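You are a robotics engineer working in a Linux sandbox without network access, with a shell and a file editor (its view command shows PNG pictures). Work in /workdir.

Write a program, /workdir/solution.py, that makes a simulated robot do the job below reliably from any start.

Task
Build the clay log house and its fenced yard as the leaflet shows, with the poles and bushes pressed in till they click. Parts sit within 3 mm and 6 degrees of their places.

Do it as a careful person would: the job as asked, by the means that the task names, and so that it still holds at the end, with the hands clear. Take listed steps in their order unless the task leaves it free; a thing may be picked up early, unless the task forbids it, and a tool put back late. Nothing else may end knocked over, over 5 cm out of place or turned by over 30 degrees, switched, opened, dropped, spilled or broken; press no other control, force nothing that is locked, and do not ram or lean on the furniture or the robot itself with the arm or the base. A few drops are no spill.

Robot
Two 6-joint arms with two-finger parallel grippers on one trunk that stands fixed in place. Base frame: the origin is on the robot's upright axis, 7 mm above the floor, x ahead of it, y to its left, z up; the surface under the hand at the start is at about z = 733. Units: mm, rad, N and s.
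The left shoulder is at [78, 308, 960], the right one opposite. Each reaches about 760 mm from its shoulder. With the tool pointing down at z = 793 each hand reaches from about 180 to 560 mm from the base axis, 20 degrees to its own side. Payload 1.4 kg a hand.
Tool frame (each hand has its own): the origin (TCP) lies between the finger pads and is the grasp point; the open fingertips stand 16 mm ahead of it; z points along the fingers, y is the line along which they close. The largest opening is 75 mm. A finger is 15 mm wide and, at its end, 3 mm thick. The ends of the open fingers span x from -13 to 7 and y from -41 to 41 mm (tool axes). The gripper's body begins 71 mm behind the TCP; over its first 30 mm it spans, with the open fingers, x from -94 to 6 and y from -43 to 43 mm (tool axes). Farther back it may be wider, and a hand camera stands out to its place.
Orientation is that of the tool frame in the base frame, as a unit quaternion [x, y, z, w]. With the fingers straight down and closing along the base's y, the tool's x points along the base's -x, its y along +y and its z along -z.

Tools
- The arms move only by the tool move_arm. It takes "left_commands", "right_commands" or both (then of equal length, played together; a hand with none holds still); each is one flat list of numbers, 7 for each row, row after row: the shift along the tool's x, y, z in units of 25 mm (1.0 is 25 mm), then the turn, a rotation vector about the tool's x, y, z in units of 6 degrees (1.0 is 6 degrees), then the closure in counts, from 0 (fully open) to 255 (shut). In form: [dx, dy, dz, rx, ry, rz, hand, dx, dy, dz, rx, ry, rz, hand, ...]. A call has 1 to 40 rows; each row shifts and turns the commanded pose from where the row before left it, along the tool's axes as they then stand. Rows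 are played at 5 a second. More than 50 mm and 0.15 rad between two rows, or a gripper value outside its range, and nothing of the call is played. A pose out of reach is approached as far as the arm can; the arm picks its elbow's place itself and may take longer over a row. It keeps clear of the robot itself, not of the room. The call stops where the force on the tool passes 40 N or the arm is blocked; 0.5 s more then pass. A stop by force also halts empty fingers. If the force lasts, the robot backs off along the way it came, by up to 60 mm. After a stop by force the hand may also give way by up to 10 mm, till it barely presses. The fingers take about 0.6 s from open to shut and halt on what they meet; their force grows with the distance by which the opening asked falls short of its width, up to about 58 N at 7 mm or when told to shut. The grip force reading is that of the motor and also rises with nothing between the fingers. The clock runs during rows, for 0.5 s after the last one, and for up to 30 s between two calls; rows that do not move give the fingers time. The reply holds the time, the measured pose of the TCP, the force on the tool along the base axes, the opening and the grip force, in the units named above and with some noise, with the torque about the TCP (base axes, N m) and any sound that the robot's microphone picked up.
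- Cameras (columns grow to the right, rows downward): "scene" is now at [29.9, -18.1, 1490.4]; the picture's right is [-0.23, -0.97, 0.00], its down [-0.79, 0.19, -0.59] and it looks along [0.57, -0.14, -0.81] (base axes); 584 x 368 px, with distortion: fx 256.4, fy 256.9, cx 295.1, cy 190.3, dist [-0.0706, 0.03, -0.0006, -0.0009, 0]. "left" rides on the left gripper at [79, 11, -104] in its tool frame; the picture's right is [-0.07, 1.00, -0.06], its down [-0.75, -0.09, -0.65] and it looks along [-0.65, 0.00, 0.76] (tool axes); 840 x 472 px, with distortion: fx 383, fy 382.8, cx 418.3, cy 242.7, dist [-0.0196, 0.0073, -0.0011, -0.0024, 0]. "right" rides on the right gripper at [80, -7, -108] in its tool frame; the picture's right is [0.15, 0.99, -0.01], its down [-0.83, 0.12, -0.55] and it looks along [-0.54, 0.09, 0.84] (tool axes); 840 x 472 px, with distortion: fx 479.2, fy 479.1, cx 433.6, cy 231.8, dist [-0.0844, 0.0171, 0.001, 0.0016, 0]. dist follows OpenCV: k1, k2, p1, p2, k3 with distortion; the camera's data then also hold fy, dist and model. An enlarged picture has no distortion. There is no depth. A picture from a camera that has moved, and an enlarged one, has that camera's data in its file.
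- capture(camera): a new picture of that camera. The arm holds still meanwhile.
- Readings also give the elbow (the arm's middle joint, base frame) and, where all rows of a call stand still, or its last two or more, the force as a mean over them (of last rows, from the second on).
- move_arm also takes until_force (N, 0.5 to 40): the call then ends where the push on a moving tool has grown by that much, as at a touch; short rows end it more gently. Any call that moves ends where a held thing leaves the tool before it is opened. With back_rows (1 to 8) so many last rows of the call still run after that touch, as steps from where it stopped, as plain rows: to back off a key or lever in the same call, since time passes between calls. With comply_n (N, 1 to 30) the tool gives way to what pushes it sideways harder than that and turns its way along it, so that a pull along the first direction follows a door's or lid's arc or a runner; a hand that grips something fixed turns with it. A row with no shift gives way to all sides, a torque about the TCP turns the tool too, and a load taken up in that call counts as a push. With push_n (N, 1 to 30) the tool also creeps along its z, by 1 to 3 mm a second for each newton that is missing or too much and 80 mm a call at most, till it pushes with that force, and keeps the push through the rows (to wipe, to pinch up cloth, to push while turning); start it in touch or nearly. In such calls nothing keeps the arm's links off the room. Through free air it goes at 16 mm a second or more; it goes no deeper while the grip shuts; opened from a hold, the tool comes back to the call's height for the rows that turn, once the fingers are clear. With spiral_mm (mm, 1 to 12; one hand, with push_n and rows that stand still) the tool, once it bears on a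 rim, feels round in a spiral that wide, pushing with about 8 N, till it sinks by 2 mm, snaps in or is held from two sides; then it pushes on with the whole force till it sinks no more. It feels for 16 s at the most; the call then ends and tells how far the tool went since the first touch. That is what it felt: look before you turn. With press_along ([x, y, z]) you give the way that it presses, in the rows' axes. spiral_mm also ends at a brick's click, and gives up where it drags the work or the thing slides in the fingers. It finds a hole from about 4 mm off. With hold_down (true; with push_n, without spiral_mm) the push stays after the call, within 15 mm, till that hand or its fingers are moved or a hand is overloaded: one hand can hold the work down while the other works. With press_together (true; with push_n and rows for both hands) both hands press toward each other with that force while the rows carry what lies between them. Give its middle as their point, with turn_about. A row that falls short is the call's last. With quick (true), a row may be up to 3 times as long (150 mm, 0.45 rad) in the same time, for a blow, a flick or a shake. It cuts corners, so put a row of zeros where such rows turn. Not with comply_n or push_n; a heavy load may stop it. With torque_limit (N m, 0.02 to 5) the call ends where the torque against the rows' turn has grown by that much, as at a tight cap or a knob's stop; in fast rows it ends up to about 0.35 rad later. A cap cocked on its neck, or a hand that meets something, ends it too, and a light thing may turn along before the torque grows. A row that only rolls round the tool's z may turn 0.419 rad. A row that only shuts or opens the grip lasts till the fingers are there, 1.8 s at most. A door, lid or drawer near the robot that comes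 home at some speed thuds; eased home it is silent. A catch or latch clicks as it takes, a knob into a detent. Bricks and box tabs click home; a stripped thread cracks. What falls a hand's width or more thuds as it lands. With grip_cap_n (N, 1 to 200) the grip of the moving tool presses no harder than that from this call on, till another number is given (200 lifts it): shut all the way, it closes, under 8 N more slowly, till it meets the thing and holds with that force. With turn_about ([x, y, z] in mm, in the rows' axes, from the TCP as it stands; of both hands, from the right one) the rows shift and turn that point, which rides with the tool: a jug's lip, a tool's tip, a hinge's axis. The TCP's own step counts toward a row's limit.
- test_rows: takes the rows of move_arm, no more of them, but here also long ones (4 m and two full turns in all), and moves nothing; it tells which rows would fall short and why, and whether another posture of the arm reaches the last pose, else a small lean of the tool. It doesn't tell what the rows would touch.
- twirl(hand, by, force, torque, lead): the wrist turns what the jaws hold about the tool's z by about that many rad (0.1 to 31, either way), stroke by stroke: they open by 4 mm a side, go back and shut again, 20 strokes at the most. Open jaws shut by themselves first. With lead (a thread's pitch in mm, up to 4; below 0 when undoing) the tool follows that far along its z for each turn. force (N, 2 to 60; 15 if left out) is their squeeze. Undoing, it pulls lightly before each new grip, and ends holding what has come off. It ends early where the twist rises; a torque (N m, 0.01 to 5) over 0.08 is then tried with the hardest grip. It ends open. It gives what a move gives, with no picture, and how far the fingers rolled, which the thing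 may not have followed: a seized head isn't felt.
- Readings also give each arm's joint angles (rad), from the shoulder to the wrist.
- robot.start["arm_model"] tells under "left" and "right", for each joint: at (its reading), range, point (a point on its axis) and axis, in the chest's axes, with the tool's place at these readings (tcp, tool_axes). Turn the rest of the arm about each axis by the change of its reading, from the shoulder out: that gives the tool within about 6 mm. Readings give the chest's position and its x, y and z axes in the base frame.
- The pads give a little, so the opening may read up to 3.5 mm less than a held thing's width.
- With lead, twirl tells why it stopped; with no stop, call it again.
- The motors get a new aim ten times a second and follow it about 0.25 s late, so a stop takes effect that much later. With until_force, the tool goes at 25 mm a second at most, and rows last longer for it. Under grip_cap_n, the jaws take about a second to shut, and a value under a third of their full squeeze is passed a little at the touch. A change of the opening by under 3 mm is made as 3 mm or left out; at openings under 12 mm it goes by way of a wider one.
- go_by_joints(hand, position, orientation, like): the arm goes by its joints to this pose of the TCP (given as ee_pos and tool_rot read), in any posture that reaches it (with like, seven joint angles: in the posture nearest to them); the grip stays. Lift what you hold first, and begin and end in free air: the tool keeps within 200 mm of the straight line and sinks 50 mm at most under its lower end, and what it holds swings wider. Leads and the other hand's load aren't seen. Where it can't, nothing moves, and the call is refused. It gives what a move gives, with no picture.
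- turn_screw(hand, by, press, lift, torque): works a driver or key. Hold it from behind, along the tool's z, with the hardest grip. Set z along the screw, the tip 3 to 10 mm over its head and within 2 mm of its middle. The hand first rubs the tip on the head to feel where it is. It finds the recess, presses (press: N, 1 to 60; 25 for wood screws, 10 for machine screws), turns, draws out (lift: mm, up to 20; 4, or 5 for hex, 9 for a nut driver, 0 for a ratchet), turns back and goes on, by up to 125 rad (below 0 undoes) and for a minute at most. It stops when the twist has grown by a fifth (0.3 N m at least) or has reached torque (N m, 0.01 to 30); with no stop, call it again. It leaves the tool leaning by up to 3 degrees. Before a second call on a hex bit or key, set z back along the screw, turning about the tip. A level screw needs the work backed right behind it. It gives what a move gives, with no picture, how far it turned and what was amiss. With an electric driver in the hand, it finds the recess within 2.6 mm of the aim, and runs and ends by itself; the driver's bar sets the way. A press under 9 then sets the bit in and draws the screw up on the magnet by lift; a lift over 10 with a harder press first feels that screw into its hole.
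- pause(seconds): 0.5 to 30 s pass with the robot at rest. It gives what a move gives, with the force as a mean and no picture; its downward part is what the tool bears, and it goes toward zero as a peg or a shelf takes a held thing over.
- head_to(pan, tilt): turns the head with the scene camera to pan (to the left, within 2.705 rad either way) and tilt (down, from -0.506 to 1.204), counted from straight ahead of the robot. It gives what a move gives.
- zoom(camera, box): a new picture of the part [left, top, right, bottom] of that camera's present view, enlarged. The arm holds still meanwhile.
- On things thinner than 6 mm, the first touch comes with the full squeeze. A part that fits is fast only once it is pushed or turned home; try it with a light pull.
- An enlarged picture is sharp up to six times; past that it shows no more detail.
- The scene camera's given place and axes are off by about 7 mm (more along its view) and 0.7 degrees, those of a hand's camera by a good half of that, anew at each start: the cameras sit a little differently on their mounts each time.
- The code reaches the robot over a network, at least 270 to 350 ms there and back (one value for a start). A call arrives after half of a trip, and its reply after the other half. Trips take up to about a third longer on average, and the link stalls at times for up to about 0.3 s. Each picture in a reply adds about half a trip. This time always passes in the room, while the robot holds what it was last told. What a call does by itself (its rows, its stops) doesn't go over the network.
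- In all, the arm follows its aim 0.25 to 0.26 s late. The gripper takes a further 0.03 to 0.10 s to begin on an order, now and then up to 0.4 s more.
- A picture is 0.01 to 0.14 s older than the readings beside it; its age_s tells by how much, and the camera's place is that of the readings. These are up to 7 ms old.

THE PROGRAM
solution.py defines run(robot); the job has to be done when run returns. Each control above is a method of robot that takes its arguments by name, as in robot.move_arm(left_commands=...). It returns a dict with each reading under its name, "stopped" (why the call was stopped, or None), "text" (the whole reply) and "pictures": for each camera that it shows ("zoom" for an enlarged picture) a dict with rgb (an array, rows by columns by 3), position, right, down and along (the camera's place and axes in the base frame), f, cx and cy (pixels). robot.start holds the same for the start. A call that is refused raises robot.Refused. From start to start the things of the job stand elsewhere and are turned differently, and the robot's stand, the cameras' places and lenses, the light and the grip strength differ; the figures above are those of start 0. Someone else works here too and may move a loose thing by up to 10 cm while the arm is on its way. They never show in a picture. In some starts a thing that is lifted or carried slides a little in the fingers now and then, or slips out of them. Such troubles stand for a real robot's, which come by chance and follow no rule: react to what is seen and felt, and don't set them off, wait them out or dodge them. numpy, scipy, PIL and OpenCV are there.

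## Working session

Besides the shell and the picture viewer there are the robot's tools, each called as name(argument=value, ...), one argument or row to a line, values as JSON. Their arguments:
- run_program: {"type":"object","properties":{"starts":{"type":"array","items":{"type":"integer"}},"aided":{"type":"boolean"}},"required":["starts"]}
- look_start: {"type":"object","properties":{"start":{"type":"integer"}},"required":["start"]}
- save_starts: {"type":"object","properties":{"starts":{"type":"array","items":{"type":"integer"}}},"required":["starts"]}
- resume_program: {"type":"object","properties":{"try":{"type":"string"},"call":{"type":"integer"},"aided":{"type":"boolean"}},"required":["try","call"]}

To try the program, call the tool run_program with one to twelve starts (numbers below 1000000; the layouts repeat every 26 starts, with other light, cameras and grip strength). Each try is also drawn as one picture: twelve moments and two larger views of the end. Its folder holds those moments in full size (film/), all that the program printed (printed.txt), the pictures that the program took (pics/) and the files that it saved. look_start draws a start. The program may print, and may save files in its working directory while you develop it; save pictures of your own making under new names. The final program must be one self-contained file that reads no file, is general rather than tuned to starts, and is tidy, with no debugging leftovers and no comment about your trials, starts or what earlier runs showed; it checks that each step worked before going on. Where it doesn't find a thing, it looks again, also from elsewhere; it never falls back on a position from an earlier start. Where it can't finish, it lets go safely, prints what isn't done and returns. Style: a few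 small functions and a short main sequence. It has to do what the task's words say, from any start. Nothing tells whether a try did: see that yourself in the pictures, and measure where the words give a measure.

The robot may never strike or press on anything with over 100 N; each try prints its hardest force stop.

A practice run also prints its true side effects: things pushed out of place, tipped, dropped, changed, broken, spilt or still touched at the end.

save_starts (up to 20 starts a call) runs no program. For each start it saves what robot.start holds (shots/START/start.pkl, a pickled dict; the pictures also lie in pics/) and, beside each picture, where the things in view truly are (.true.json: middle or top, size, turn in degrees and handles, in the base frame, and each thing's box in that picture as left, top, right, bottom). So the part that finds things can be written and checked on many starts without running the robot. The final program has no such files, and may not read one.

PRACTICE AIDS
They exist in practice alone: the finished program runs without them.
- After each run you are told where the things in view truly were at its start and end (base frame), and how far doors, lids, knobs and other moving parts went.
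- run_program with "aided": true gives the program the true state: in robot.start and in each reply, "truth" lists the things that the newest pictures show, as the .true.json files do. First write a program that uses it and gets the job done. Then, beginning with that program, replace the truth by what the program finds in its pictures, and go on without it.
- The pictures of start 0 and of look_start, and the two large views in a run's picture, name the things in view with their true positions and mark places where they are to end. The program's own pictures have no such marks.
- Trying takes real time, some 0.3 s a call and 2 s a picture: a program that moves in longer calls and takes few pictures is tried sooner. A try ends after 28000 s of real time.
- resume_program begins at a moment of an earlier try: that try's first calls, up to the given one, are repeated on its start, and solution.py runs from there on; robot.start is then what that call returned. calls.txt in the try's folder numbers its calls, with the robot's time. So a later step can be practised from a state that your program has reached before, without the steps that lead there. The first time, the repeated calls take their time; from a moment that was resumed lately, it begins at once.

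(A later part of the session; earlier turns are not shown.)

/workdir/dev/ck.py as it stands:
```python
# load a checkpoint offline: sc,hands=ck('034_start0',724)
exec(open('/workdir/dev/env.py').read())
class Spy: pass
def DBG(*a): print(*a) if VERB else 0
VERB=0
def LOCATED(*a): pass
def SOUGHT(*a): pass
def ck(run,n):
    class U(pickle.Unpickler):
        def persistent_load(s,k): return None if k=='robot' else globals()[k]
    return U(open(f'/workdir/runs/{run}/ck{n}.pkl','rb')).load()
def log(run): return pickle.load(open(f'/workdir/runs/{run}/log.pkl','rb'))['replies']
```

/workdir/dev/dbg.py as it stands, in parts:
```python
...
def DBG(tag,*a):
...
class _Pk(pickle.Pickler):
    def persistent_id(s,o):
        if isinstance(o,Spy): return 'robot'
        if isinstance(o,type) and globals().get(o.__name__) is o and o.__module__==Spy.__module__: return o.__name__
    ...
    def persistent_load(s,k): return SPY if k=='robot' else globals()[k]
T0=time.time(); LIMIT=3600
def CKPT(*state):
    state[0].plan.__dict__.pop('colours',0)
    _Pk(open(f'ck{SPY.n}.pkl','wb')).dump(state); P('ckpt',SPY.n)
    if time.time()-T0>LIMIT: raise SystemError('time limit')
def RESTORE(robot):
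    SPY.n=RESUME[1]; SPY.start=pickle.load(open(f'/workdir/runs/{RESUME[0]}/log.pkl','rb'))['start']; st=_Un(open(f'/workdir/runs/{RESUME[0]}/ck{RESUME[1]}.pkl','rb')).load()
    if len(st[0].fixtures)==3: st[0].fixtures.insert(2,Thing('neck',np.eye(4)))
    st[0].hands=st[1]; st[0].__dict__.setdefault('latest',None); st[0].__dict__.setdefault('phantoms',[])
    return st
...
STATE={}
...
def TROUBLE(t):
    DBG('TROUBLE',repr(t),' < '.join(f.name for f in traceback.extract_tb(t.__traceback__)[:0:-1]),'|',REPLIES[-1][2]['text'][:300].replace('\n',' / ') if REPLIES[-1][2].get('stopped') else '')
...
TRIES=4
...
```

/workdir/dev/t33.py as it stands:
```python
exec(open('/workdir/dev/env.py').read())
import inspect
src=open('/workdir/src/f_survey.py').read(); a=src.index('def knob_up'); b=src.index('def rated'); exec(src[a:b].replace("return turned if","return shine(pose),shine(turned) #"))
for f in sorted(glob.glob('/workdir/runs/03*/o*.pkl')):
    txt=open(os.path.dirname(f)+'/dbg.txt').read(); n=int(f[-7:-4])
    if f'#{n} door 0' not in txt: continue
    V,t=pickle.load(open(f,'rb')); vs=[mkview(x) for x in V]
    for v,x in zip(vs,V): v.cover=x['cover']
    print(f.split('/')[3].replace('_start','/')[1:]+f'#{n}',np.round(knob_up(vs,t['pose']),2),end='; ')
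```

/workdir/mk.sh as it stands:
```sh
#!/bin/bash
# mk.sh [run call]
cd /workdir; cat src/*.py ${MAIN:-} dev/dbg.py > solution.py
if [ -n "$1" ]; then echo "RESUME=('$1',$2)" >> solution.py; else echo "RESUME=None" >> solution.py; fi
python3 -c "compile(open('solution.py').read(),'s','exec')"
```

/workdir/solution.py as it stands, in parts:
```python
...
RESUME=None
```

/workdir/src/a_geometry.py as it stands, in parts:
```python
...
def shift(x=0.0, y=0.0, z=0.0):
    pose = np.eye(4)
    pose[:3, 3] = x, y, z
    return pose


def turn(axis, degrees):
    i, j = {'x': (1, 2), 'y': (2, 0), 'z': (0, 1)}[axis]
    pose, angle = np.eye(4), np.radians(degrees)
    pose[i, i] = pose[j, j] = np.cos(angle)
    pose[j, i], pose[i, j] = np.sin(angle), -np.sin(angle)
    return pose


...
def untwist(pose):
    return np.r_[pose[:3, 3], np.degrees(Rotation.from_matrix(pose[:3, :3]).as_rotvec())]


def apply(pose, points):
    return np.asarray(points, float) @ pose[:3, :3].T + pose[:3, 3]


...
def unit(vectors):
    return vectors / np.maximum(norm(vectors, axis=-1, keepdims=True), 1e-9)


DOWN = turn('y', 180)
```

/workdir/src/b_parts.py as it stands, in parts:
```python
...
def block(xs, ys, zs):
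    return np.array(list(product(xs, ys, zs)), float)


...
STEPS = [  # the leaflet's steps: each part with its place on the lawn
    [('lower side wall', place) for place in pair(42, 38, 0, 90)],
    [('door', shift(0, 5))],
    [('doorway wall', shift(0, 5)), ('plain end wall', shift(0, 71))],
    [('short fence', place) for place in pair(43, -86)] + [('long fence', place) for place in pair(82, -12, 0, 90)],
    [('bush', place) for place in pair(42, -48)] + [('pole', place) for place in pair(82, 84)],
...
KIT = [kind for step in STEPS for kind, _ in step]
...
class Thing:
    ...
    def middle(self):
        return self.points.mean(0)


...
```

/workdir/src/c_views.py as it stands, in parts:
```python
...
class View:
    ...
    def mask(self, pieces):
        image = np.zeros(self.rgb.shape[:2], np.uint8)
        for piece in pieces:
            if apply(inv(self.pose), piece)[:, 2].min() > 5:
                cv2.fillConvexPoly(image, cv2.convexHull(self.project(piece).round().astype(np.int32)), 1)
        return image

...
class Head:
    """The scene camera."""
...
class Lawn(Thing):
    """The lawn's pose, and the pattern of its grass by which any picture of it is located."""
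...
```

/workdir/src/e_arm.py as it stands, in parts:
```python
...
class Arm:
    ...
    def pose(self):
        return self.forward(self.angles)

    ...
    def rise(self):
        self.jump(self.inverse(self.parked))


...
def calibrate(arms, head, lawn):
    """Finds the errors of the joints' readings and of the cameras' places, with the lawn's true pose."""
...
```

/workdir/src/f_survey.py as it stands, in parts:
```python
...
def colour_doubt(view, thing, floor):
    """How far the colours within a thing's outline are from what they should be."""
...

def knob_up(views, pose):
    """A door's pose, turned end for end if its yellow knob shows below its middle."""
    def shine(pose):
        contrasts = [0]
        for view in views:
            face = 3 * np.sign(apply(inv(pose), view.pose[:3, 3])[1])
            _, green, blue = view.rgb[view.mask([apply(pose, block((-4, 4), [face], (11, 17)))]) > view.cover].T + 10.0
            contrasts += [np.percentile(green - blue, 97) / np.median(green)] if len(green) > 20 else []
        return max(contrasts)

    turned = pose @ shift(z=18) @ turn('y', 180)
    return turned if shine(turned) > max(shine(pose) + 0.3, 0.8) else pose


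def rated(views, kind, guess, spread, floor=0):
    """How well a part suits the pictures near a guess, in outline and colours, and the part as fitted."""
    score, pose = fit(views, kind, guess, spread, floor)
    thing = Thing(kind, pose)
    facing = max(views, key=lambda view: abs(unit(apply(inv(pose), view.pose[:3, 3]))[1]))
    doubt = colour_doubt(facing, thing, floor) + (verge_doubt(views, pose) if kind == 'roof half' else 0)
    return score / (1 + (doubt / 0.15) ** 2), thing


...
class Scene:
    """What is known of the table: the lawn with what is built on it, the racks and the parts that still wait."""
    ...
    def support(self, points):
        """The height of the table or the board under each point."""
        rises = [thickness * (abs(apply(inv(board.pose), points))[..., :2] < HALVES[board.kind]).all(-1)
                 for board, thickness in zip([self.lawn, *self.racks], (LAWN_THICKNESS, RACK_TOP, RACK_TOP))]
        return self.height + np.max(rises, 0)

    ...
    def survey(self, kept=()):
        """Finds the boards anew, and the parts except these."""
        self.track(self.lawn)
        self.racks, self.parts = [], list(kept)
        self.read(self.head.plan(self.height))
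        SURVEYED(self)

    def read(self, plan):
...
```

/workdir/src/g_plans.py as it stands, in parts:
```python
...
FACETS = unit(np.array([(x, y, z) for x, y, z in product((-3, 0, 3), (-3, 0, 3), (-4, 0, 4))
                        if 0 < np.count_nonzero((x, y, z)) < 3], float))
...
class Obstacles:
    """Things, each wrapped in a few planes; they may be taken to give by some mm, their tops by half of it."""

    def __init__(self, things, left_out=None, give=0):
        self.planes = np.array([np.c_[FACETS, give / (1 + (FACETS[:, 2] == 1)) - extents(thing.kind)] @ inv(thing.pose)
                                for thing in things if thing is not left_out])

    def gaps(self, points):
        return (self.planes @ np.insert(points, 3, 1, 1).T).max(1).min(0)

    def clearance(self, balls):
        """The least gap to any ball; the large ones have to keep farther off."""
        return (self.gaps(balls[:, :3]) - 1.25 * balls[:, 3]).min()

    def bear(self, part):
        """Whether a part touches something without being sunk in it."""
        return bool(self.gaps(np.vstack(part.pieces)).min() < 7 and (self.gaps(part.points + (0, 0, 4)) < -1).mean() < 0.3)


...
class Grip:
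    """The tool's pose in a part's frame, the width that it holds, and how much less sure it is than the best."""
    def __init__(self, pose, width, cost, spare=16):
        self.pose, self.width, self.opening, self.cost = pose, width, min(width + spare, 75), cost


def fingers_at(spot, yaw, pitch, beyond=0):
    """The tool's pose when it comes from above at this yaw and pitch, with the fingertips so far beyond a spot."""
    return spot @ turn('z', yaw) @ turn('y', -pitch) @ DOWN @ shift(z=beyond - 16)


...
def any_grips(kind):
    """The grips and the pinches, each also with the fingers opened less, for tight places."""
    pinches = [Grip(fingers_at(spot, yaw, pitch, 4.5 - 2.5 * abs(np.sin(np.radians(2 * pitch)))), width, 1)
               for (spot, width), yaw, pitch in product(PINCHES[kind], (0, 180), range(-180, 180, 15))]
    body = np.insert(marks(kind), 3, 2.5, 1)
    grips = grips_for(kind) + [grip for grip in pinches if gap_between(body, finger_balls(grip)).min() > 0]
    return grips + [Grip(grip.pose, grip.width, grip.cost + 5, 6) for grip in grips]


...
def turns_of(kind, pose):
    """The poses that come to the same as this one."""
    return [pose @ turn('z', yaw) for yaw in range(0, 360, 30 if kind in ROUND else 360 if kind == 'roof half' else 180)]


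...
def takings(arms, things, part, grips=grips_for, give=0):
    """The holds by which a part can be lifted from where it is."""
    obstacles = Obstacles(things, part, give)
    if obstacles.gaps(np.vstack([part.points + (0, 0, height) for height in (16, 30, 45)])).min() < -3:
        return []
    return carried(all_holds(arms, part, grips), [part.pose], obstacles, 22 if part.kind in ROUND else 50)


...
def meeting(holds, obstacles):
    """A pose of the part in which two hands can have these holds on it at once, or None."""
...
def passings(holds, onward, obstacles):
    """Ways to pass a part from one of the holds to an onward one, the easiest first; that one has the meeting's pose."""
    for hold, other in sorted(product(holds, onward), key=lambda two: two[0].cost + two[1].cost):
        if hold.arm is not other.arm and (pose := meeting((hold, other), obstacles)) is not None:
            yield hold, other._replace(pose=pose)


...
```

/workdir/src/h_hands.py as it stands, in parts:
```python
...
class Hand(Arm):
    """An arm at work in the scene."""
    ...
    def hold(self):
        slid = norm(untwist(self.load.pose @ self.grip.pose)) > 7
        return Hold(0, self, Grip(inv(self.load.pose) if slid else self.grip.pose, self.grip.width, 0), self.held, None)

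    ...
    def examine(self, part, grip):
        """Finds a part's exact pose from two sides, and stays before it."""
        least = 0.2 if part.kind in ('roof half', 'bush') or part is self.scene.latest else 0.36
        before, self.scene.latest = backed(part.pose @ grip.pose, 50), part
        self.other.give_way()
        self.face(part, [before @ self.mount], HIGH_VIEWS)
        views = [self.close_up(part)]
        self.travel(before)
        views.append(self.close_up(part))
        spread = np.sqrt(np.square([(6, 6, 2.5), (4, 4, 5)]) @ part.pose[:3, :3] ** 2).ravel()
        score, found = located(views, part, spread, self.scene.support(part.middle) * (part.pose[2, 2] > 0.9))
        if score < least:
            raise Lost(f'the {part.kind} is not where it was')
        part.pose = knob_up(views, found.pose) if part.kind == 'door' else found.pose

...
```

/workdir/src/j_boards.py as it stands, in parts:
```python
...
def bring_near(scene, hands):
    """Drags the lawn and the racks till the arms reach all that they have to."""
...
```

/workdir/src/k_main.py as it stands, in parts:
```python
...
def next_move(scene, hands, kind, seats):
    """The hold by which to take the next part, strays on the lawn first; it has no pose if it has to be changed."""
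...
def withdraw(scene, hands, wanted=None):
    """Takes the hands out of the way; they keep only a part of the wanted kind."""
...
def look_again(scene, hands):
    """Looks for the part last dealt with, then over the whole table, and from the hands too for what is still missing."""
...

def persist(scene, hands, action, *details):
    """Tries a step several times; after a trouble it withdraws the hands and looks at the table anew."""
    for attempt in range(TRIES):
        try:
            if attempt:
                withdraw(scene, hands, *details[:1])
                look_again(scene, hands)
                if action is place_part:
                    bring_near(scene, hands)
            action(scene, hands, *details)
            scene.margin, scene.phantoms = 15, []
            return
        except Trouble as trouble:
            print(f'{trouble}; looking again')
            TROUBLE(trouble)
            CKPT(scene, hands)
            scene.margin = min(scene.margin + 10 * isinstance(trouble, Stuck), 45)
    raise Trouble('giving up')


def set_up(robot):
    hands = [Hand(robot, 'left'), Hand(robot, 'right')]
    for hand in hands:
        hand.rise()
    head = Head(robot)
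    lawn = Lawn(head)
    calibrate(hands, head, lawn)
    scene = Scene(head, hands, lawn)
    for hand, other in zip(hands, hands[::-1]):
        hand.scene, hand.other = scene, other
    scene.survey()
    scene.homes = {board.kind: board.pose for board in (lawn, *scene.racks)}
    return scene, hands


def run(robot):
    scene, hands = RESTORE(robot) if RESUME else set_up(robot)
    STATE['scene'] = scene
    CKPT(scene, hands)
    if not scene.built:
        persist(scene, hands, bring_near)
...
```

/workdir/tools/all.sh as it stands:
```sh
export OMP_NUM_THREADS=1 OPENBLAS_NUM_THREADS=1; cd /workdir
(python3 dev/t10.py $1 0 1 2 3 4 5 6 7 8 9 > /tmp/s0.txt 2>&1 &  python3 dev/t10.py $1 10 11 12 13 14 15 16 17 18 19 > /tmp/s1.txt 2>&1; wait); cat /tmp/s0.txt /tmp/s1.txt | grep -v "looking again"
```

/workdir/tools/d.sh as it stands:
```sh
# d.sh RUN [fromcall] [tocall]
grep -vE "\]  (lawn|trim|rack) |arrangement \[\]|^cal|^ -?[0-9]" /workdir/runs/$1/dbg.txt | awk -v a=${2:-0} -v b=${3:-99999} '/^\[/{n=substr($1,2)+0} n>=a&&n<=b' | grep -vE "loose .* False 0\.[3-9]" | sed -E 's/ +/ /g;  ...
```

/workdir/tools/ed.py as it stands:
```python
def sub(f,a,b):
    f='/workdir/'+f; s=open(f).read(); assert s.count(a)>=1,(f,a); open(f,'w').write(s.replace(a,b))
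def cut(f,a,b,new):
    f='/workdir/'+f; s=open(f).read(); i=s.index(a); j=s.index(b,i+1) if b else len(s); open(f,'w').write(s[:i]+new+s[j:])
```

```bash
cd /workdir && cat > /tmp/e.py <<'E'
exec(open('/workdir/tools/ed.py').read())
cut('src/f_survey.py','def knob_up','def rated','''def face_on(views, pose):
    return max(views, key=lambda view: abs(unit(apply(inv(pose), view.pose[:3, 3]))[1]))


def knob_up(view, pose):
    """A door's pose, turned end for end if its yellow knob shows below its middle."""
    def shine(pose):
        face = 3 * np.sign(apply(inv(pose), view.pose[:3, 3])[1])
        _, green, blue = view.rgb[view.mask([apply(pose, block((-4, 4), [face], (11, 17)))]) > view.cover].T + 10.0
        return np.percentile(green - blue, 97) / np.median(green) if len(green) > 20 else 0

    turned = pose @ shift(z=18) @ turn('y', 180)
    return turned if shine(turned) > max(shine(pose) + 0.3, 0.9) else pose


''')
sub('src/f_survey.py',"""    facing = max(views, key=lambda view: abs(unit(apply(inv(pose), view.pose[:3, 3]))[1]))
    doubt = colour_doubt(facing,""","""    doubt = colour_doubt(face_on(views, pose),""")
sub('src/h_hands.py',"knob_up(views, found.pose)","knob_up(face_on(views, found.pose), found.pose)")
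sub('dev/t33.py',"knob_up(vs,","knob_up(face_on(vs,t['pose']),")
E
python3 /tmp/e.py; python3 dev/t33.py; cat > dev/t34.py <<'E'
exec(open('/workdir/dev/ck.py').read())
for run,n in (('034_start13',473),('034_start13',380),('034_start4',444)):
    sc,hands=ck(run,n); d=[p for p in sc.parts if p.kind=='door'][0]; print(d.middle,sc.support(d.middle),untwist(d.pose))
    for give in (0,3,6):
        H=takings(hands,sc.things,d,any_grips,give); print(give,len(H),[(h.arm.name,h.grip.width,round(h.cost,1),untwist(inv(DOWN)@d.pose@h.grip.pose)[3:].round()) for h in H[:3]])
    try:
        h=next_move(sc,hands,'door',turns_of('door',sc.lawn.pose@shift(0,5))); print(h.arm.name,h.grip.width,h.grip.opening,h.grip.pose,d.pose@h.grip.pose)
    except Trouble as t: print(t)
E
python3 dev/t34.py
```

```text
30/1#14 [2.74 0.33]; 30/1#15 [0.   0.38]; 30/1#16 [2.23 0.42]; 30/5#11 [3.15 0.36]; 30/5#12 [0.  0.5]; 30/5#13 [2.47 0.56]; 33/2#14 [2.91 0.21]; 33/2#15 [0.   0.23]; 33/2#16 [2.46 0.32]; 33/3#11 [2.44 0.29]; 33/3#12 [0.   0.34]; 33/3#13 [1.83 1.76]; 33/3#14 [1.91 0.35]; 33/3#15 [2.09 1.1 ]; 33/3#16 [2.39 0.8 ]; 33/3#17 [2.58 1.92]; 33/3#18 [0.   0.26]; 33/3#19 [1.89 0.35]; 33/5#10 [3.07 0.38]; 33/5#11 [0.  0.5]; 33/5#12 [2.62 0.54]; 34/0#13 [2.57 0.48]; 34/0#14 [2.66 0.48]; 34/0#15 [2.11 0.5 ]; 34/0#16 [2.63 0.48]; 34/0#17 [0.   0.38]; 34/0#18 [1.55 0.  ]; 34/13#16 [2.97 0.62]; 34/13#17 [2.08 0.53]; 34/13#18 [1.74 0.41]; 34/13#22 [0.51 2.36]; 34/13#23 [0.42 1.59]; 34/4#15 [1.84 0.45]; 34/4#16 [1.23 0.96]; 34/4#17 [0.38 1.42]; 34/4#18 [0.41 2.05]; 34/4#19 [0.38 1.52]; 34/4#20 [0.31 0.31]; 34/4#21 [0.29 1.35]; 34/4#22 [0.35 1.73]; [ 380.99 -435.07  751.58] 752.3267345091399 [ 383.24 -443.78  751.41   13.33 -117.83 -119.73]
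0 0 []
3 0 []
6 4 [('right', 34, np.float64(6.4), array([ -7., -43., -13.])), ('right', 34, np.float64(9.3), array([ -5., -28., -14.])), ('right', 20, np.float64(9.4), array([ 10., -11.,  75.]))]
right 34 50 [[ 0.71  0.   -0.71  9.9 ]
 [-0.71  0.   -0.71  9.9 ]
 [ 0.    1.    0.    9.  ]
 [ 0.    0.    0.    1.  ]] [[  -0.71   -0.25    0.66  371.73]
 [  -0.17    0.97    0.19 -437.67]
 [  -0.69    0.02   -0.73  761.75]
 [   0.      0.      0.      1.  ]]
[ 407.34 -437.07  750.68] 752.3267345091399 [ 405.15 -428.34  750.57   87.89   16.27    5.72]
0 0 []
3 0 []
6 2 [('right', 34, np.float64(5.8), array([ -4., -38., -14.])), ('right', 34, np.float64(10.9), array([ -4., -38., -14.]))]
right 34 50 [[-0.71 -0.    0.71 -9.9 ]
 [-0.71 -0.   -0.71  9.9 ]
 [ 0.   -1.   -0.    9.  ]
 [ 0.    0.    0.    1.  ]] [[  -0.76   -0.24    0.6   398.93]
 [  -0.2     0.97    0.14 -439.05]
 [  -0.62   -0.01   -0.79  761.69]
 [   0.      0.      0.      1.  ]]
[431.28 242.27 740.7 ] 736.6256128868738 [ 431.41  233.27  740.42   -5.96 -121.65 -125.44]
0 14 [('left', 34, np.float64(3.8), array([-2., -9., -1.])), ('left', 34, np.float64(4.5), array([ -2., -24.,  -0.])), ('left', 34, np.float64(5.2), array([-2.,  6., -1.]))]
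3 37 [('left', 34, np.float64(2.3), array([-2., -9., -1.])), ('left', 34, np.float64(3.0), array([ -2., -24.,  -0.])), ('left', 34, np.float64(3.7), array([-2.,  6., -1.]))]
6 38 [('left', 34, np.float64(1.4), array([-2., -9., -1.])), ('left', 34, np.float64(1.7), array([ -2., -24.,  -0.])), ('left', 34, np.float64(2.2), array([-2.,  6., -1.]))]
left 20 26 [[-0.   -1.   -0.    0.  ]
 [-0.26  0.   -0.97 12.32]
 [ 0.97  0.   -0.26  0.3 ]
 [ 0.    0.    0.    1.  ]] [[ -0.04   0.99  -0.1  432.78]
 [  0.97   0.02  -0.23 233.21]
 [ -0.23  -0.11  -0.97 752.66]
 [  0.     0.     0.     1.  ]]
```

```bash
cd /workdir && cat > /tmp/e.py <<'E'
exec(open('/workdir/tools/ed.py').read())
sub('src/g_plans.py',"they may be taken to give by some mm, their tops by half of it.","they may be taken to give by some mm.")
sub('src/g_plans.py',"give / (1 + (FACETS[:, 2] == 1))","give")
sub('src/g_plans.py',"""min(width + spare, 75), cost
""","""min(width + spare, 75), cost

    @cached_property
    def narrow(self):
        \"\"\"The same with the fingers opened less, for tight places.\"\"\"
        return Grip(self.pose, self.width, self.cost + 5, 6)
""")
sub('src/g_plans.py','''"""The grips and the pinches, each also with the fingers opened less, for tight places."""''','''"""The grips and the pinches, wide and narrow."""''')
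sub('src/g_plans.py',"[Grip(grip.pose, grip.width, grip.cost + 5, 6) for grip in grips]","[grip.narrow for grip in grips]")
sub('src/g_plans.py',"""        if hold.arm is not other.arm and (pose := meeting((hold, other), obstacles)) is not None:
""","""        giving = hold._replace(grip=hold.grip.narrow)
        if hold.arm is not other.arm and (pose := meeting((giving, other), obstacles)) is not None:
""")
cut('src/k_main.py','def persist',None,'''def persist(scene, hands, action, *details):
    """Tries a step several times, and tells if it worked; after a trouble it withdraws the hands and looks anew."""
    for attempt in range(TRIES):
        try:
            if attempt:
                withdraw(scene, hands, *details[:1])
                look_again(scene, hands)
            if attempt % 2 and action is place_part:
                bring_near(scene, hands)
            action(scene, hands, *details)
            scene.margin, scene.phantoms = 15, []
            return True
        except Trouble as trouble:
            print(f'{trouble}; looking again')
            TROUBLE(trouble)
            CKPT(scene, hands)
            scene.margin = min(scene.margin + 10 * isinstance(trouble, Stuck), 45)
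    with suppress(Trouble):
        withdraw(scene, hands)
    return False


def set_up(robot):
    """Raises and calibrates the arms, and looks over the table."""
    hands = [Hand(robot, 'left'), Hand(robot, 'right')]
    for hand in hands:
        hand.rise()
    head = Head(robot)
    lawn = Lawn(head)
    calibrate(hands, head, lawn)
    scene = Scene(head, hands, lawn)
    for hand, other in zip(hands, hands[::-1]):
        hand.scene, hand.other = scene, other
    scene.survey()
    scene.homes = {board.kind: board.pose for board in (lawn, *scene.racks)}
    return scene, hands


def run(robot):
    scene, hands = RESTORE(robot) if RESUME else set_up(robot)
    STATE['scene'] = scene
    CKPT(scene, hands)
    if not scene.built:
        persist(scene, hands, bring_near)
    for kind, place in list(chain(*STEPS))[len(scene.built):]:
        CKPT(scene, hands)
        DBG('=====', kind)
        if not persist(scene, hands, place_part, kind, place):
            print('Not built:', ', '.join(KIT[len(scene.built):]))
            return
    CKPT(scene, hands)
    if not persist(scene, hands, put_racks_back):
        print('The racks are not back in their places.')
''')
sub('dev/dbg.py',"LIMIT=3600","LIMIT=4500")
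E
python3 /tmp/e.py; mv dev/drops.txt dev/drops.off; python3 dev/t34.py | grep -v "^ \["; time bash tools/all.sh f | cut -c1-200 | tail -60
```

```text
[ 380.99 -435.07  751.58] 752.3267345091399 [ 383.24 -443.78  751.41   13.33 -117.83 -119.73]
0 0 []
3 2 [('right', 34, np.float64(7.2), array([ -7., -43., -13.])), ('right', 34, np.float64(12.1), array([ -7., -43., -13.]))]
6 4 [('right', 34, np.float64(4.2), array([ -7., -43., -13.])), ('right', 34, np.float64(9.1), array([ -7., -43., -13.])), ('right', 34, np.float64(9.3), array([ -5., -28., -14.]))]
right 34 50 [[ 0.71  0.   -0.71  9.9 ]
[ 407.34 -437.07  750.68] 752.3267345091399 [ 405.15 -428.34  750.57   87.89   16.27    5.72]
0 0 []
3 0 []
6 2 [('right', 34, np.float64(3.8), array([ -4., -38., -14.])), ('right', 34, np.float64(8.6), array([ -4., -38., -14.]))]
right 34 50 [[-0.71 -0.    0.71 -9.9 ]
[431.28 242.27 740.7 ] 736.6256128868738 [ 431.41  233.27  740.42   -5.96 -121.65 -125.44]
0 14 [('left', 34, np.float64(3.8), array([-2., -9., -1.])), ('left', 34, np.float64(4.5), array([ -2., -24.,  -0.])), ('left', 34, np.float64(5.2), array([-2.,  6., -1.]))]
3 37 [('left', 34, np.float64(1.4), array([-2., -9., -1.])), ('left', 34, np.float64(1.7), array([ -2., -24.,  -0.])), ('left', 34, np.float64(2.2), array([-2.,  6., -1.]))]
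6 38 [('left', 34, np.float64(1.4), array([-2., -9., -1.])), ('left', 34, np.float64(1.7), array([-2.,  6., -1.])), ('left', 34, np.float64(1.7), array([ -2., -24.,  -0.]))]
left 20 26 [[-0.   -1.   -0.    0.  ]
0 lay:doorw[315,390] yard/lon[-50,60] lawn/dow[-131,102] lay:roof[300,240] lay:roof[480,195] back back lawn/sho[39,-30] back back 20 11s 
1 lawn/dow[-167,-58] lay:roof[405,-525] lay:bush[516,-60] yard/sho[-80,0] lay:bush[255,-306] lay:bush[405,-216] back back 20 16s 
2 lay:roof[330,-480] lay:beam[285,-300] yard/sho[0,-20] lay:bush[338,-195] lawn/dow[-205,-17] wall/low[-110,0] lay:roof[510,-45] lay:roof[495,-255] back back 20 10s 
3 lay:roof[465,-495] lay:bush[255,-218] lay:bush[255,-293] yard/lon[-120,-109] lawn/dow[-171,-149] back back lawn/pol[37,32] back lawn/pol[37,32] back back lawn/sho[37,32] back back 20 9s 
4 lay:beam[270,255] lay:bush[336,-420] lay:bush[411,-420] wall/gab[-140,-80] lawn/dow[-107,-83] lawn/dow[-59,-46] lay:roof[435,225] lay:bush[397,-424] lay:roof[495,495] back back lawn/sho[39,30] back 
5 lawn/dow[-154,40] lay:lower[270,420] wall/pla[-60,20] lay:roof[390,-540] lay:bush[321,-405] lay:bush[330,-216] lay:roof[525,-270] back back 20 14s 
6 lay:roof[450,-495] lay:roof[285,-390] lay:bush[276,-195] lay:bush[277,169] yard/sho[-70,-30] lawn/dow[-165,-90] wall/low[-60,-20] lay:bush[270,-186] lay:bush[261,165] back back back 20 12s 
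7 wall/low[-110,20] lawn/dow[-149,68] lay:roof[540,-135] yard/lon[-20,0] lay:bush[349,-382] lay:bush[255,-171] back back back 20 11s 
8 lawn/dow[-85,-3] lawn/dow[-85,-3] wall/low[-180,0] lay:roof[315,-510] lay:bush[334,-202] back back back 20 7s 
9 lawn/dow[-100,15] lawn/dow[-52,7] lay:lower[510,60] wall/pla[-130,0] lay:bush[270,-248] lay:bush[270,-231] back back back 20 17s 
10 lay:roof[300,225] lawn/dow[-172,34] lay:roof[420,-540] lay:bush[246,-375] lay:bush[255,-308] wall/gab[-80,0] lay:bush[274,-397] back back 20 18s 
11 lay:roof[480,-420] lay:bush[240,-231] lay:bush[259,292] yard/sho[-100,-120] lay:roof[495,-450] yard/doo[0,-60] lawn/dow[-126,-243] lay:bush[375,-201] back back lawn/sho[23,44] back lawn/pol[23,44] 
12 lawn/dow[-204,-76] wall/pla[-70,0] lay:roof[420,-480] lay:roof[540,-195] back back 20 8s 
13 lawn/dow[-90,49] lawn/dow[-90,49] lawn/dow[-20,11] wall/doo[-140,60] back back 20 7s 
14 lawn/dow[-66,14] lawn/dow[-66,14] lay:beam[270,-330] lay:bush[411,-555] wall/low[-120,0] lay:roof[495,330] back back 20 7s 
15 lawn/dow[-68,-31] lay:bush[321,-270] yard/sho[-50,0] back back 20 6s 
16 lawn/dow[-67,-10] lawn/dow[-67,-10] lay:bush[247,-169] lay:bush[246,-240] wall/gab[-100,0] lay:bush[289,-322] lay:roof[510,405] back back 20 33s 
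17 lawn/dow[-75,1] lawn/dow[-75,1] lay:bush[246,-165] wall/pla[-70,0] lay:roof[345,390] lay:bush[262,-244] back back 20 11s 
18 lawn/dow[-191,-56] lay:doorw[315,510] wall/low[-90,0] lay:bush[300,-263] lay:roof[525,-225] back back 20 10s 
19 lawn/dow[-70,-20] lay:roof[525,-510] lay:beam[345,-330] lay:bush[306,-225] yard/pol[-80,0] back back 20 7s 
real	2m4.942s
user	4m2.243s
sys	0m0.800s
```

```bash
cd /workdir && ./mk.sh && df -h /workdir | tail -1 && du -sh runs
```

```text
/dev/vda        252G  8.1G   74G  10% /
6.2G	runs
```

run_program(
  starts=[6,7,8,9,10,11],
)

```text
start 6: the program ran to its end; ended at 1510 s after 1082 calls; force stops 0; side effects: none; picture: runs/035_start6/film.png
truly, at the start (base frame, mm): log house lawn middle [536.0, 69.0, 775.0], turned 80.0 degrees; lower side wall middle [428.0, 439.0, 759.0], turned 94.0 degrees; lower side wall middle [439.0, 303.0, 759.0], turned 94.0 degrees; doorway wall middle [485.0, 455.0, 759.0], turned 96.0 degrees; plain end wall middle [497.0, 308.0, 759.0], turned 94.0 degrees; window wall middle [544.0, 448.0, 754.0], turned 94.0 degrees; window wall middle [554.0, 312.0, 754.0], turned 94.0 degrees; log gable middle [602.0, 452.0, 772.0], turned 94.0 degrees; log gable middle [612.0, 317.0, 772.0], turned 94.0 degrees; plank door middle [572.0, -351.0, 758.0], turned 91.0 degrees; ridge beam middle [325.0, -303.0, 741.0], turned -54.0 degrees; roof half middle [613.0, -139.0, 773.0], turned -87.0 degrees; roof half middle [656.0, -322.0, 780.0], turned -124.0 degrees; long fence middle [569.0, -158.0, 761.0], turned 91.0 degrees; long fence middle [571.0, -263.0, 761.0], turned 91.0 degrees; short fence middle [515.0, -142.0, 761.0], turned 91.0 degrees
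truly, at the end (base frame, mm): log house lawn middle [361.0, -16.0, 775.0], turned 79.0 degrees; lower side wall middle [331.0, 33.0, 771.0], turned -12.0 degrees; lower side wall middle [315.0, -50.0, 771.0], turned 168.0 degrees; doorway wall middle [355.0, -16.0, 771.0], turned -101.0 degrees; plain end wall middle [291.0, -2.0, 771.0], turned -101.0 degrees; window wall middle [331.0, 33.0, 803.0], turned -11.0 degrees; window wall middle [315.0, -50.0, 803.0], turned 169.0 degrees; log gable middle [291.0, -3.0, 821.0], turned -101.0 degrees; log gable middle [356.0, -15.0, 821.0], turned 80.0 degrees; roof half middle [298.0, -4.0, 842.0], turned -101.0 degrees; roof half middle [348.0, -14.0, 842.0], turned 79.0 degrees; long fence middle [356.0, -99.0, 766.0], turned -11.0 degrees; long fence middle [388.0, 62.0, 766.0], turned -11.0 degrees; short fence middle [453.0, 9.0, 766.0], turned 79.0 degrees; short fence middle [437.0, -75.0, 766.0], turned 80.0 degrees; corner pole middle [294.0, 81.0, 780.0], turned 54.0 degrees
the bush has slid too far in the fingers; looking again
the bush has slid too far in the fingers; looking again
real s 2223 cpu 171

start 7: the program ran to its end; ended at 1432 s after 1015 calls; force stops 0; side effects: none; picture: runs/035_start7/film.png
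truly, at the start (base frame, mm): log house lawn middle [510.0, -95.0, 789.0], turned -99.0 degrees; lower side wall middle [458.0, 260.0, 773.0], turned 96.0 degrees; lower side wall middle [472.0, 125.0, 773.0], turned 96.0 degrees; doorway wall middle [516.0, 267.0, 773.0], turned 96.0 degrees; plain end wall middle [530.0, 131.0, 773.0], turned 96.0 degrees; window wall middle [573.0, 273.0, 768.0], turned 96.0 degrees; window wall middle [588.0, 137.0, 768.0], turned 96.0 degrees; log gable middle [631.0, 279.0, 787.0], turned 96.0 degrees; log gable middle [645.0, 143.0, 787.0], turned 96.0 degrees; plank door middle [412.0, -506.0, 772.0], turned 80.0 degrees; ridge beam middle [290.0, -439.0, 768.0], turned -80.0 degrees; roof half middle [497.0, -363.0, 795.0], turned 93.0 degrees; roof half middle [508.0, -530.0, 788.0], turned 152.0 degrees; long fence middle [445.0, -316.0, 775.0], turned 80.0 degrees; long fence middle [427.0, -419.0, 775.0], turned 80.0 degrees; short fence middle [394.0, -290.0, 775.0], turned 80.0 degrees
truly, at the end (base frame, mm): log house lawn middle [347.0, -10.0, 789.0], turned -103.0 degrees; lower side wall middle [393.0, 23.0, 786.0], turned 167.0 degrees; lower side wall middle [375.0, -59.0, 786.0], turned 167.0 degrees; doorway wall middle [352.0, -11.0, 786.0], turned 78.0 degrees; plain end wall middle [416.0, -25.0, 786.0], turned 78.0 degrees; window wall middle [393.0, 23.0, 817.0], turned 168.0 degrees; log gable middle [351.0, -12.0, 835.0], turned 77.0 degrees; log gable middle [417.0, -26.0, 835.0], turned 77.0 degrees; roof half middle [410.0, -25.0, 856.0], turned 77.0 degrees; roof half middle [358.0, -13.0, 856.0], turned -103.0 degrees; long fence middle [317.0, -88.0, 780.0], turned 167.0 degrees; long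 fence middle [353.0, 73.0, 780.0], turned -13.0 degrees; short fence middle [254.0, -33.0, 780.0], turned 78.0 degrees; short fence middle [273.0, 50.0, 780.0], turned -102.0 degrees; corner pole middle [447.0, 52.0, 794.0], turned 154.0 degrees; corner pole middle [411.0, -109.0, 794.0], turned -57.0 degrees
the doorway wall is not made out; looking again
real s 2063 cpu 170

start 8: the program ran to its end; ended at 1601 s after 1111 calls; force stops 0; side effects: none; picture: runs/035_start8/film.png
truly, at the start (base frame, mm): log house lawn middle [571.0, -3.0, 774.0], turned -96.0 degrees; lower side wall middle [674.0, 334.0, 758.0], turned 69.0 degrees; lower side wall middle [517.0, 249.0, 758.0], turned 69.0 degrees; doorway wall middle [620.0, 355.0, 758.0], turned 69.0 degrees; plain end wall middle [571.0, 228.0, 758.0], turned 69.0 degrees; window wall middle [566.0, 376.0, 754.0], turned 69.0 degrees; window wall middle [626.0, 207.0, 754.0], turned 69.0 degrees; log gable middle [728.0, 314.0, 772.0], turned -111.0 degrees; log gable middle [680.0, 187.0, 772.0], turned 69.0 degrees; plank door middle [472.0, -433.0, 757.0], turned 76.0 degrees; ridge beam middle [380.0, -397.0, 753.0], turned 97.0 degrees; roof half middle [608.0, -247.0, 773.0], turned 53.0 degrees; roof half middle [540.0, -394.0, 780.0], turned 87.0 degrees; long fence middle [519.0, -245.0, 760.0], turned 76.0 degrees; long fence middle [494.0, -347.0, 760.0], turned 76.0 degrees; short fence middle [471.0, -216.0, 760.0], turned 76.0 degrees
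truly, at the end (base frame, mm): log house lawn middle [397.0, -27.0, 774.0], turned -98.0 degrees; lower side wall middle [428.0, -74.0, 771.0], turned -8.0 degrees; lower side wall middle [440.0, 10.0, 771.0], turned 173.0 degrees; doorway wall middle [402.0, -28.0, 771.0], turned -98.0 degrees; window wall middle [440.0, 10.0, 802.0], turned -8.0 degrees; log gable middle [467.0, -36.0, 821.0], turned 83.0 degrees; log gable middle [402.0, -28.0, 821.0], turned 82.0 degrees; plank door middle [402.0, -28.0, 762.0], turned 82.0 degrees; roof half middle [408.0, -29.0, 841.0], turned -97.0 degrees; roof half middle [459.0, -35.0, 841.0], turned 83.0 degrees; long fence middle [396.0, 56.0, 765.0], turned -8.0 degrees; long fence middle [374.0, -106.0, 765.0], turned -8.0 degrees; short fence middle [306.0, -58.0, 765.0], turned 82.0 degrees; short fence middle [317.0, 27.0, 765.0], turned 83.0 degrees; corner pole middle [491.0, 43.0, 780.0], turned -61.0 degrees; corner pole middle [469.0, -120.0, 780.0], turned 157.0 degrees
the fingers miss the door; looking again
the roof half does not go in; looking again
real s 2814 cpu 213

start 9: the program ran to its end; ended at 964 s after 669 calls; force stops 0; side effects: none; picture: runs/035_start9/film.png
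truly, at the start (base frame, mm): log house lawn middle [496.0, -29.0, 778.0], turned -110.0 degrees; lower side wall middle [516.0, 382.0, 762.0], turned 72.0 degrees; lower side wall middle [551.0, 116.0, 757.0], turned -27.0 degrees; doorway wall middle [567.0, 351.0, 762.0], turned -107.0 degrees; plain end wall middle [530.0, 235.0, 762.0], turned 72.0 degrees; window wall middle [626.0, 347.0, 757.0], turned 72.0 degrees; window wall middle [585.0, 217.0, 757.0], turned 72.0 degrees; log gable middle [682.0, 329.0, 776.0], turned 72.0 degrees; log gable middle [640.0, 199.0, 776.0], turned 72.0 degrees; plank door middle [401.0, -400.0, 761.0], turned 65.0 degrees; ridge beam middle [215.0, -134.0, 744.0], turned 124.0 degrees; roof half middle [536.0, -259.0, 783.0], turned 81.0 degrees; roof half middle [466.0, -387.0, 783.0], turned 63.0 degrees; long fence middle [481.0, -224.0, 764.0], turned 65.0 degrees; long fence middle [438.0, -320.0, 764.0], turned 65.0 degrees; short fence middle [439.0, -187.0, 764.0], turned 65.0 degrees
truly, at the end (base frame, mm): log house lawn middle [398.0, -23.0, 778.0], turned -99.0 degrees; lower side wall middle [430.0, -71.0, 775.0], turned -9.0 degrees; lower side wall middle [442.0, 13.0, 775.0], turned -9.0 degrees; doorway wall middle [403.0, -24.0, 775.0], turned 82.0 degrees; plain end wall middle [469.0, -34.0, 775.0], turned 82.0 degrees; window wall middle [513.0, 347.0, 757.0], turned 70.0 degrees; window wall middle [466.0, 220.0, 757.0], turned 70.0 degrees; log gable middle [567.0, 327.0, 776.0], turned 70.0 degrees; log gable middle [520.0, 200.0, 776.0], turned 70.0 degrees; plank door middle [403.0, -24.0, 766.0], turned -99.0 degrees; ridge beam middle [215.0, -134.0, 744.0], turned 124.0 degrees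; roof half middle [537.0, -259.0, 783.0], turned 81.0 degrees; roof half middle [465.0, -387.0, 783.0], turned 63.0 degrees; long fence middle [398.0, 60.0, 769.0], turned -8.0 degrees; long fence middle [374.0, -102.0, 769.0], turned -9.0 degrees; short fence middle [320.0, 32.0, 769.0], turned 82.0 degrees
stopped (right hand): the held thing left the tool; the commanded pose is now the measured one; looking again
the fingers miss the bush; looking again
the fingers miss the bush; looking again
the bush is not where it was; looking again
Not built: bush, pole, pole, window wall, window wall, gable, gable, beam, roof half, roof half
real s 1321 cpu 177

start 10: the program ran to its end; ended at 665 s after 385 calls; force stops 0; side effects: none; picture: runs/035_start10/film.png
truly, at the start (base frame, mm): log house lawn middle [527.0, -43.0, 785.0], turned -77.0 degrees; lower side wall middle [618.0, -392.0, 770.0], turned 94.0 degrees; lower side wall middle [606.0, -257.0, 769.0], turned -86.0 degrees; doorway wall middle [554.0, -396.0, 769.0], turned 93.0 degrees; plain end wall middle [548.0, -260.0, 769.0], turned 94.0 degrees; window wall middle [499.0, -400.0, 764.0], turned -86.0 degrees; window wall middle [396.0, 279.0, 759.0], turned -94.0 degrees; log gable middle [441.0, -403.0, 782.0], turned -86.0 degrees; log gable middle [432.0, -267.0, 782.0], turned -86.0 degrees; plank door middle [520.0, 362.0, 768.0], turned -91.0 degrees; ridge beam middle [609.0, 340.0, 764.0], turned -23.0 degrees; roof half middle [447.0, 173.0, 790.0], turned -94.0 degrees; roof half middle [627.0, -397.0, 784.0], turned 2.0 degrees; long fence middle [516.0, 169.0, 771.0], turned 89.0 degrees; long fence middle [518.0, 274.0, 771.0], turned -91.0 degrees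; short fence middle [570.0, 151.0, 771.0], turned -91.0 degrees
truly, at the end (base frame, mm): log house lawn middle [360.0, 11.0, 785.0], turned -85.0 degrees; lower side wall middle [400.0, -28.0, 782.0], turned 4.0 degrees; lower side wall middle [394.0, 55.0, 782.0], turned -176.0 degrees; doorway wall middle [478.0, -392.0, 770.0], turned 96.0 degrees; plain end wall middle [468.0, -256.0, 769.0], turned 96.0 degrees; window wall middle [425.0, -397.0, 764.0], turned -84.0 degrees; window wall middle [396.0, 279.0, 759.0], turned -94.0 degrees; log gable middle [367.0, -404.0, 782.0], turned -84.0 degrees; log gable middle [352.0, -267.0, 782.0], turned -85.0 degrees; plank door middle [364.0, 11.0, 773.0], turned 94.0 degrees; ridge beam middle [609.0, 340.0, 764.0], turned -23.0 degrees; roof half middle [307.0, 231.0, 777.0], turned -91.0 degrees; roof half middle [416.0, -547.0, 777.0], turned -4.0 degrees; long fence middle [516.0, 169.0, 771.0], turned 89.0 degrees; long fence middle [518.0, 274.0, 771.0], turned -91.0 degrees; short fence middle [570.0, 151.0, 771.0], turned -91.0 degrees
no doorway wall is in sight; looking again
no doorway wall is in sight; looking again
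no doorway wall is in sight; looking again
no doorway wall is in sight; looking again
Not built: doorway wall, plain end wall, short fence, short fence, long fence, long fence, bush, bush, pole, pole, window wall, window wall, gable, gable, beam, roof half, roof half
real s 922 cpu 243

start 11: the program ran to its end; ended at 2252 s after 1480 calls; force stops 0; side effects: none; picture: runs/035_start11/film.png
truly, at the start (base frame, mm): log house lawn middle [492.0, 231.0, 777.0], turned -66.0 degrees; lower side wall middle [276.0, 508.0, 761.0], turned 127.0 degrees; lower side wall middle [359.0, 400.0, 761.0], turned 127.0 degrees; doorway wall middle [322.0, 543.0, 761.0], turned 127.0 degrees; plain end wall middle [396.0, 446.0, 761.0], turned 127.0 degrees; window wall middle [368.0, 578.0, 757.0], turned 128.0 degrees; window wall middle [451.0, 470.0, 757.0], turned 127.0 degrees; log gable middle [414.0, 614.0, 775.0], turned 127.0 degrees; log gable middle [497.0, 506.0, 775.0], turned 127.0 degrees; plank door middle [559.0, -172.0, 760.0], turned 104.0 degrees; ridge beam middle [454.0, -135.0, 756.0], turned 117.0 degrees; roof half middle [580.0, 8.0, 783.0], turned 105.0 degrees; roof half middle [638.0, -134.0, 776.0], turned -137.0 degrees; long fence middle [511.0, 15.0, 764.0], turned 104.0 degrees; long fence middle [537.0, -87.0, 764.0], turned 104.0 degrees; short fence middle [455.0, 18.0, 764.0], turned 104.0 degrees
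truly, at the end (base frame, mm): log house lawn middle [353.0, 36.0, 777.0], turned -43.0 degrees; lower side wall middle [348.0, 93.0, 774.0], turned 47.0 degrees; lower side wall middle [410.0, 36.0, 774.0], turned 47.0 degrees; doorway wall middle [356.0, 40.0, 774.0], turned 137.0 degrees; plain end wall middle [401.0, 88.0, 774.0], turned 137.0 degrees; window wall middle [410.0, 35.0, 806.0], turned 47.0 degrees; window wall middle [348.0, 93.0, 806.0], turned 47.0 degrees; log gable middle [402.0, 89.0, 824.0], turned 137.0 degrees; log gable middle [357.0, 40.0, 824.0], turned 137.0 degrees; plank door middle [356.0, 40.0, 765.0], turned 137.0 degrees; ridge beam middle [385.0, 70.0, 853.0], turned -133.0 degrees; roof half middle [420.0, -196.0, 783.0], turned -177.0 degrees; roof half middle [361.0, 44.0, 845.0], turned -43.0 degrees; long fence middle [404.0, -28.0, 769.0], turned -133.0 degrees; long fence middle [285.0, 83.0, 769.0], turned -133.0 degrees; short fence middle [263.0, 4.0, 769.0], turned -43.0 degrees
the fingers miss the dowel; looking again
the short fence is not made out; looking again
the left arm falls short; looking again
the roof half does not go in; looking again
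the roof half does not go in; looking again
the roof half does not go in; looking again
the roof half does not go in; looking again
Not built: roof half
real s 4470 cpu 309
```

```bash
cd /workdir; cat > tools/tr.sh <<'E'
# tr.sh RUN [before] [after]: the log round each trouble
W=${W:-200} bash /workdir/tools/d.sh $1 | grep -v "^ckpt" | grep -B${2:-8} -A${3:-1} TROUBLE
E
bash tools/tr.sh 035_start6 9 2; echo; bash tools/tr.sh 035_start7 6 4; echo; bash tools/d.sh 035_start10 | grep -E "loose|survey|=====|TROUBLE|sought" | head -50
```

```text
[602] probed [-0.3 2.6 -1 0.1 -1.1 0.7] [-0.2, 0.3, 6.8]
[603] pushed 10 [-1.9 2.6 -1.6 0.5 0.8 0.1] [-0.3, 2.3, 3.2] []
[604] pushed 18 [-6.7 4.3 -5 0.7 1.5 0.1] [2.9, 2.7, 12.1] []
[605] pushed 26 [-9.1 5.4 -10.5 0.9 2.1 0.5] [0.8, 2.8, 19.8] ['heard: snap']
[609] ===== bush
[615] located #45 bush 0.3 [-1.3 0.7 0.9 -0.7 1.1 -0 ] 0.39 0.40 
[619] gripped [-1.1 -0.5 -0.4 0 0.3 -0.1] 21.8
[620] fetched bush right 8.95
[624] located #46 bush 0.26 [-1.8 -2.8 -0.9 -3.5 7.4 -0 ] 0.26 
[625] TROUBLE Trouble('the bush has slid too far in the fingers') measure < insert < _dropping < place_part | 
[642] surveyed; missing [] wall [602 4.6]
[642] fetched bush right 3.31
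[654] located #47 bush 0.24 [-1.9 1.1 8.3 0.7 37.2 -0 ] 0.17 0.24 
[659] gripped [-1.8 -0.2 -2 -0.2 0.3 0.3] 21.1
[660] fetched bush right 3.84
[673] located #48 bush 0.3 [-0.5 2.4 1.2 -0.7 0.4 0 ] 0.31 0.49 
[676] gripped [0.2 -0.4 -0.7 0.1 -0.1 -0.1] 21.4
[677] fetched bush right 2.74
[681] located #49 bush 0.3 [-2.6 0.1 -0.2 -1.6 13.4 -0 ] 0.31 
[682] TROUBLE Trouble('the bush has slid too far in the fingers') measure < insert < _dropping < place_part | 
[699] surveyed; missing [] wall [602 4.6]
[699] fetched bush right 4.84

[303] located #17 doorway wall 0.78 [3.4 5.1 -1.8 -0.6 -0.5 -0 ] 0.01 0.80 0.80 0.80 
[307] gripped [-0.6 0.3 0.9 0.1 0.3 0 ] 9.9
[308] fetched doorway wall left 0.36
[312] located #18 doorway wall 0.18 [-0.7 0.3 -1.1 0.2 0.3 -0 ] 0.18 0.18 0.18 0.18 
[315] located #19 doorway wall 0.18 [-0.6 0.2 -1 -0.1 0.2 0 ] 0.18 0.18 0.18 0.18 0.18 
[317] located #20 doorway wall 0.18 [-0.6 0.1 -1 -0.2 0.2 0 ] 0.18 0.18 0.18 0.18 0.17 0.18 
[317] TROUBLE Lost('the doorway wall is not made out') sight < measure < insert < _dropping < place_part | 
[335] surveyed; missing [] wall [470 -13.5]
[335] fetched doorway wall left 0.01
[339] located #21 doorway wall 0.22 [-0.7 0.4 -1.1 0.3 0.3 -0 ] 0.22 0.22 0.22 0.22 
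[342] located #22 doorway wall 0.22 [-0.7 0.4 -1.1 0.2 0.2 -0 ] 0.21 0.22 0.22 0.21 0.22 

[63] surveyed; missing [] wall [524 1.4]
[63] ===== aside roof half
[78] ===== drag lawn [-177 40.8] right dowel [-177 40.8]
[100] ===== aside roof half
[119] ===== aside bush
[136] ===== aside bush
[154] ===== drag wall rack [-80 0] right gable [-80 0.]
[191] loose doorway wall False 0.03 [537.7 127.8 775.5]
[191] loose doorway wall True 0.06 [294 112.5 774.8]
[191] surveyed; missing ['doorway wall'] wall [524 1.4]
[191] ===== lower side wall
[224] ===== lower side wall
[254] ===== door
[287] ===== doorway wall
[287] TROUBLE Lost('no doorway wall is in sight') next_move < <lambda> < fetch < place_part | 
[303] loose doorway wall False 0.03 [539.1 127.9 774.6]
[303] loose doorway wall True 0.06 [294.4 112.5 775.1]
[303] surveyed; missing ['doorway wall'] wall [524 1.4]
[310] loose doorway wall True 0.04 [646.2 -187.2 774.8]
[320] loose doorway wall True 0.04 [641.6 -238.3 775.3]
[321] TROUBLE Lost('no doorway wall is in sight') next_move < <lambda> < fetch < place_part | 
[335] loose doorway wall False 0.03 [536.8 127.8 774.6]
[335] loose doorway wall True 0.06 [296.7 112.8 774.5]
[335] surveyed; missing ['doorway wall'] wall [524 1.4]
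[342] loose doorway wall True 0.04 [631.8 -162 775.6]
[352] loose doorway wall True 0.04 [640 -239.2 775.2]
[353] TROUBLE Lost('no doorway wall is in sight') next_move < <lambda> < fetch < place_part | 
[367] loose doorway wall False 0.03 [536 127.7 775.4]
[367] loose doorway wall True 0.06 [293.5 112.7 773.5]
[367] surveyed; missing ['doorway wall'] wall [524 1.4]
[374] loose doorway wall True 0.04 [638.5 -172.3 773.6]
[384] loose doorway wall True 0.04 [644.2 -238.7 774.1]
[385] TROUBLE Lost('no doorway wall is in sight') next_move < <lambda> < fetch < place_part | 
```

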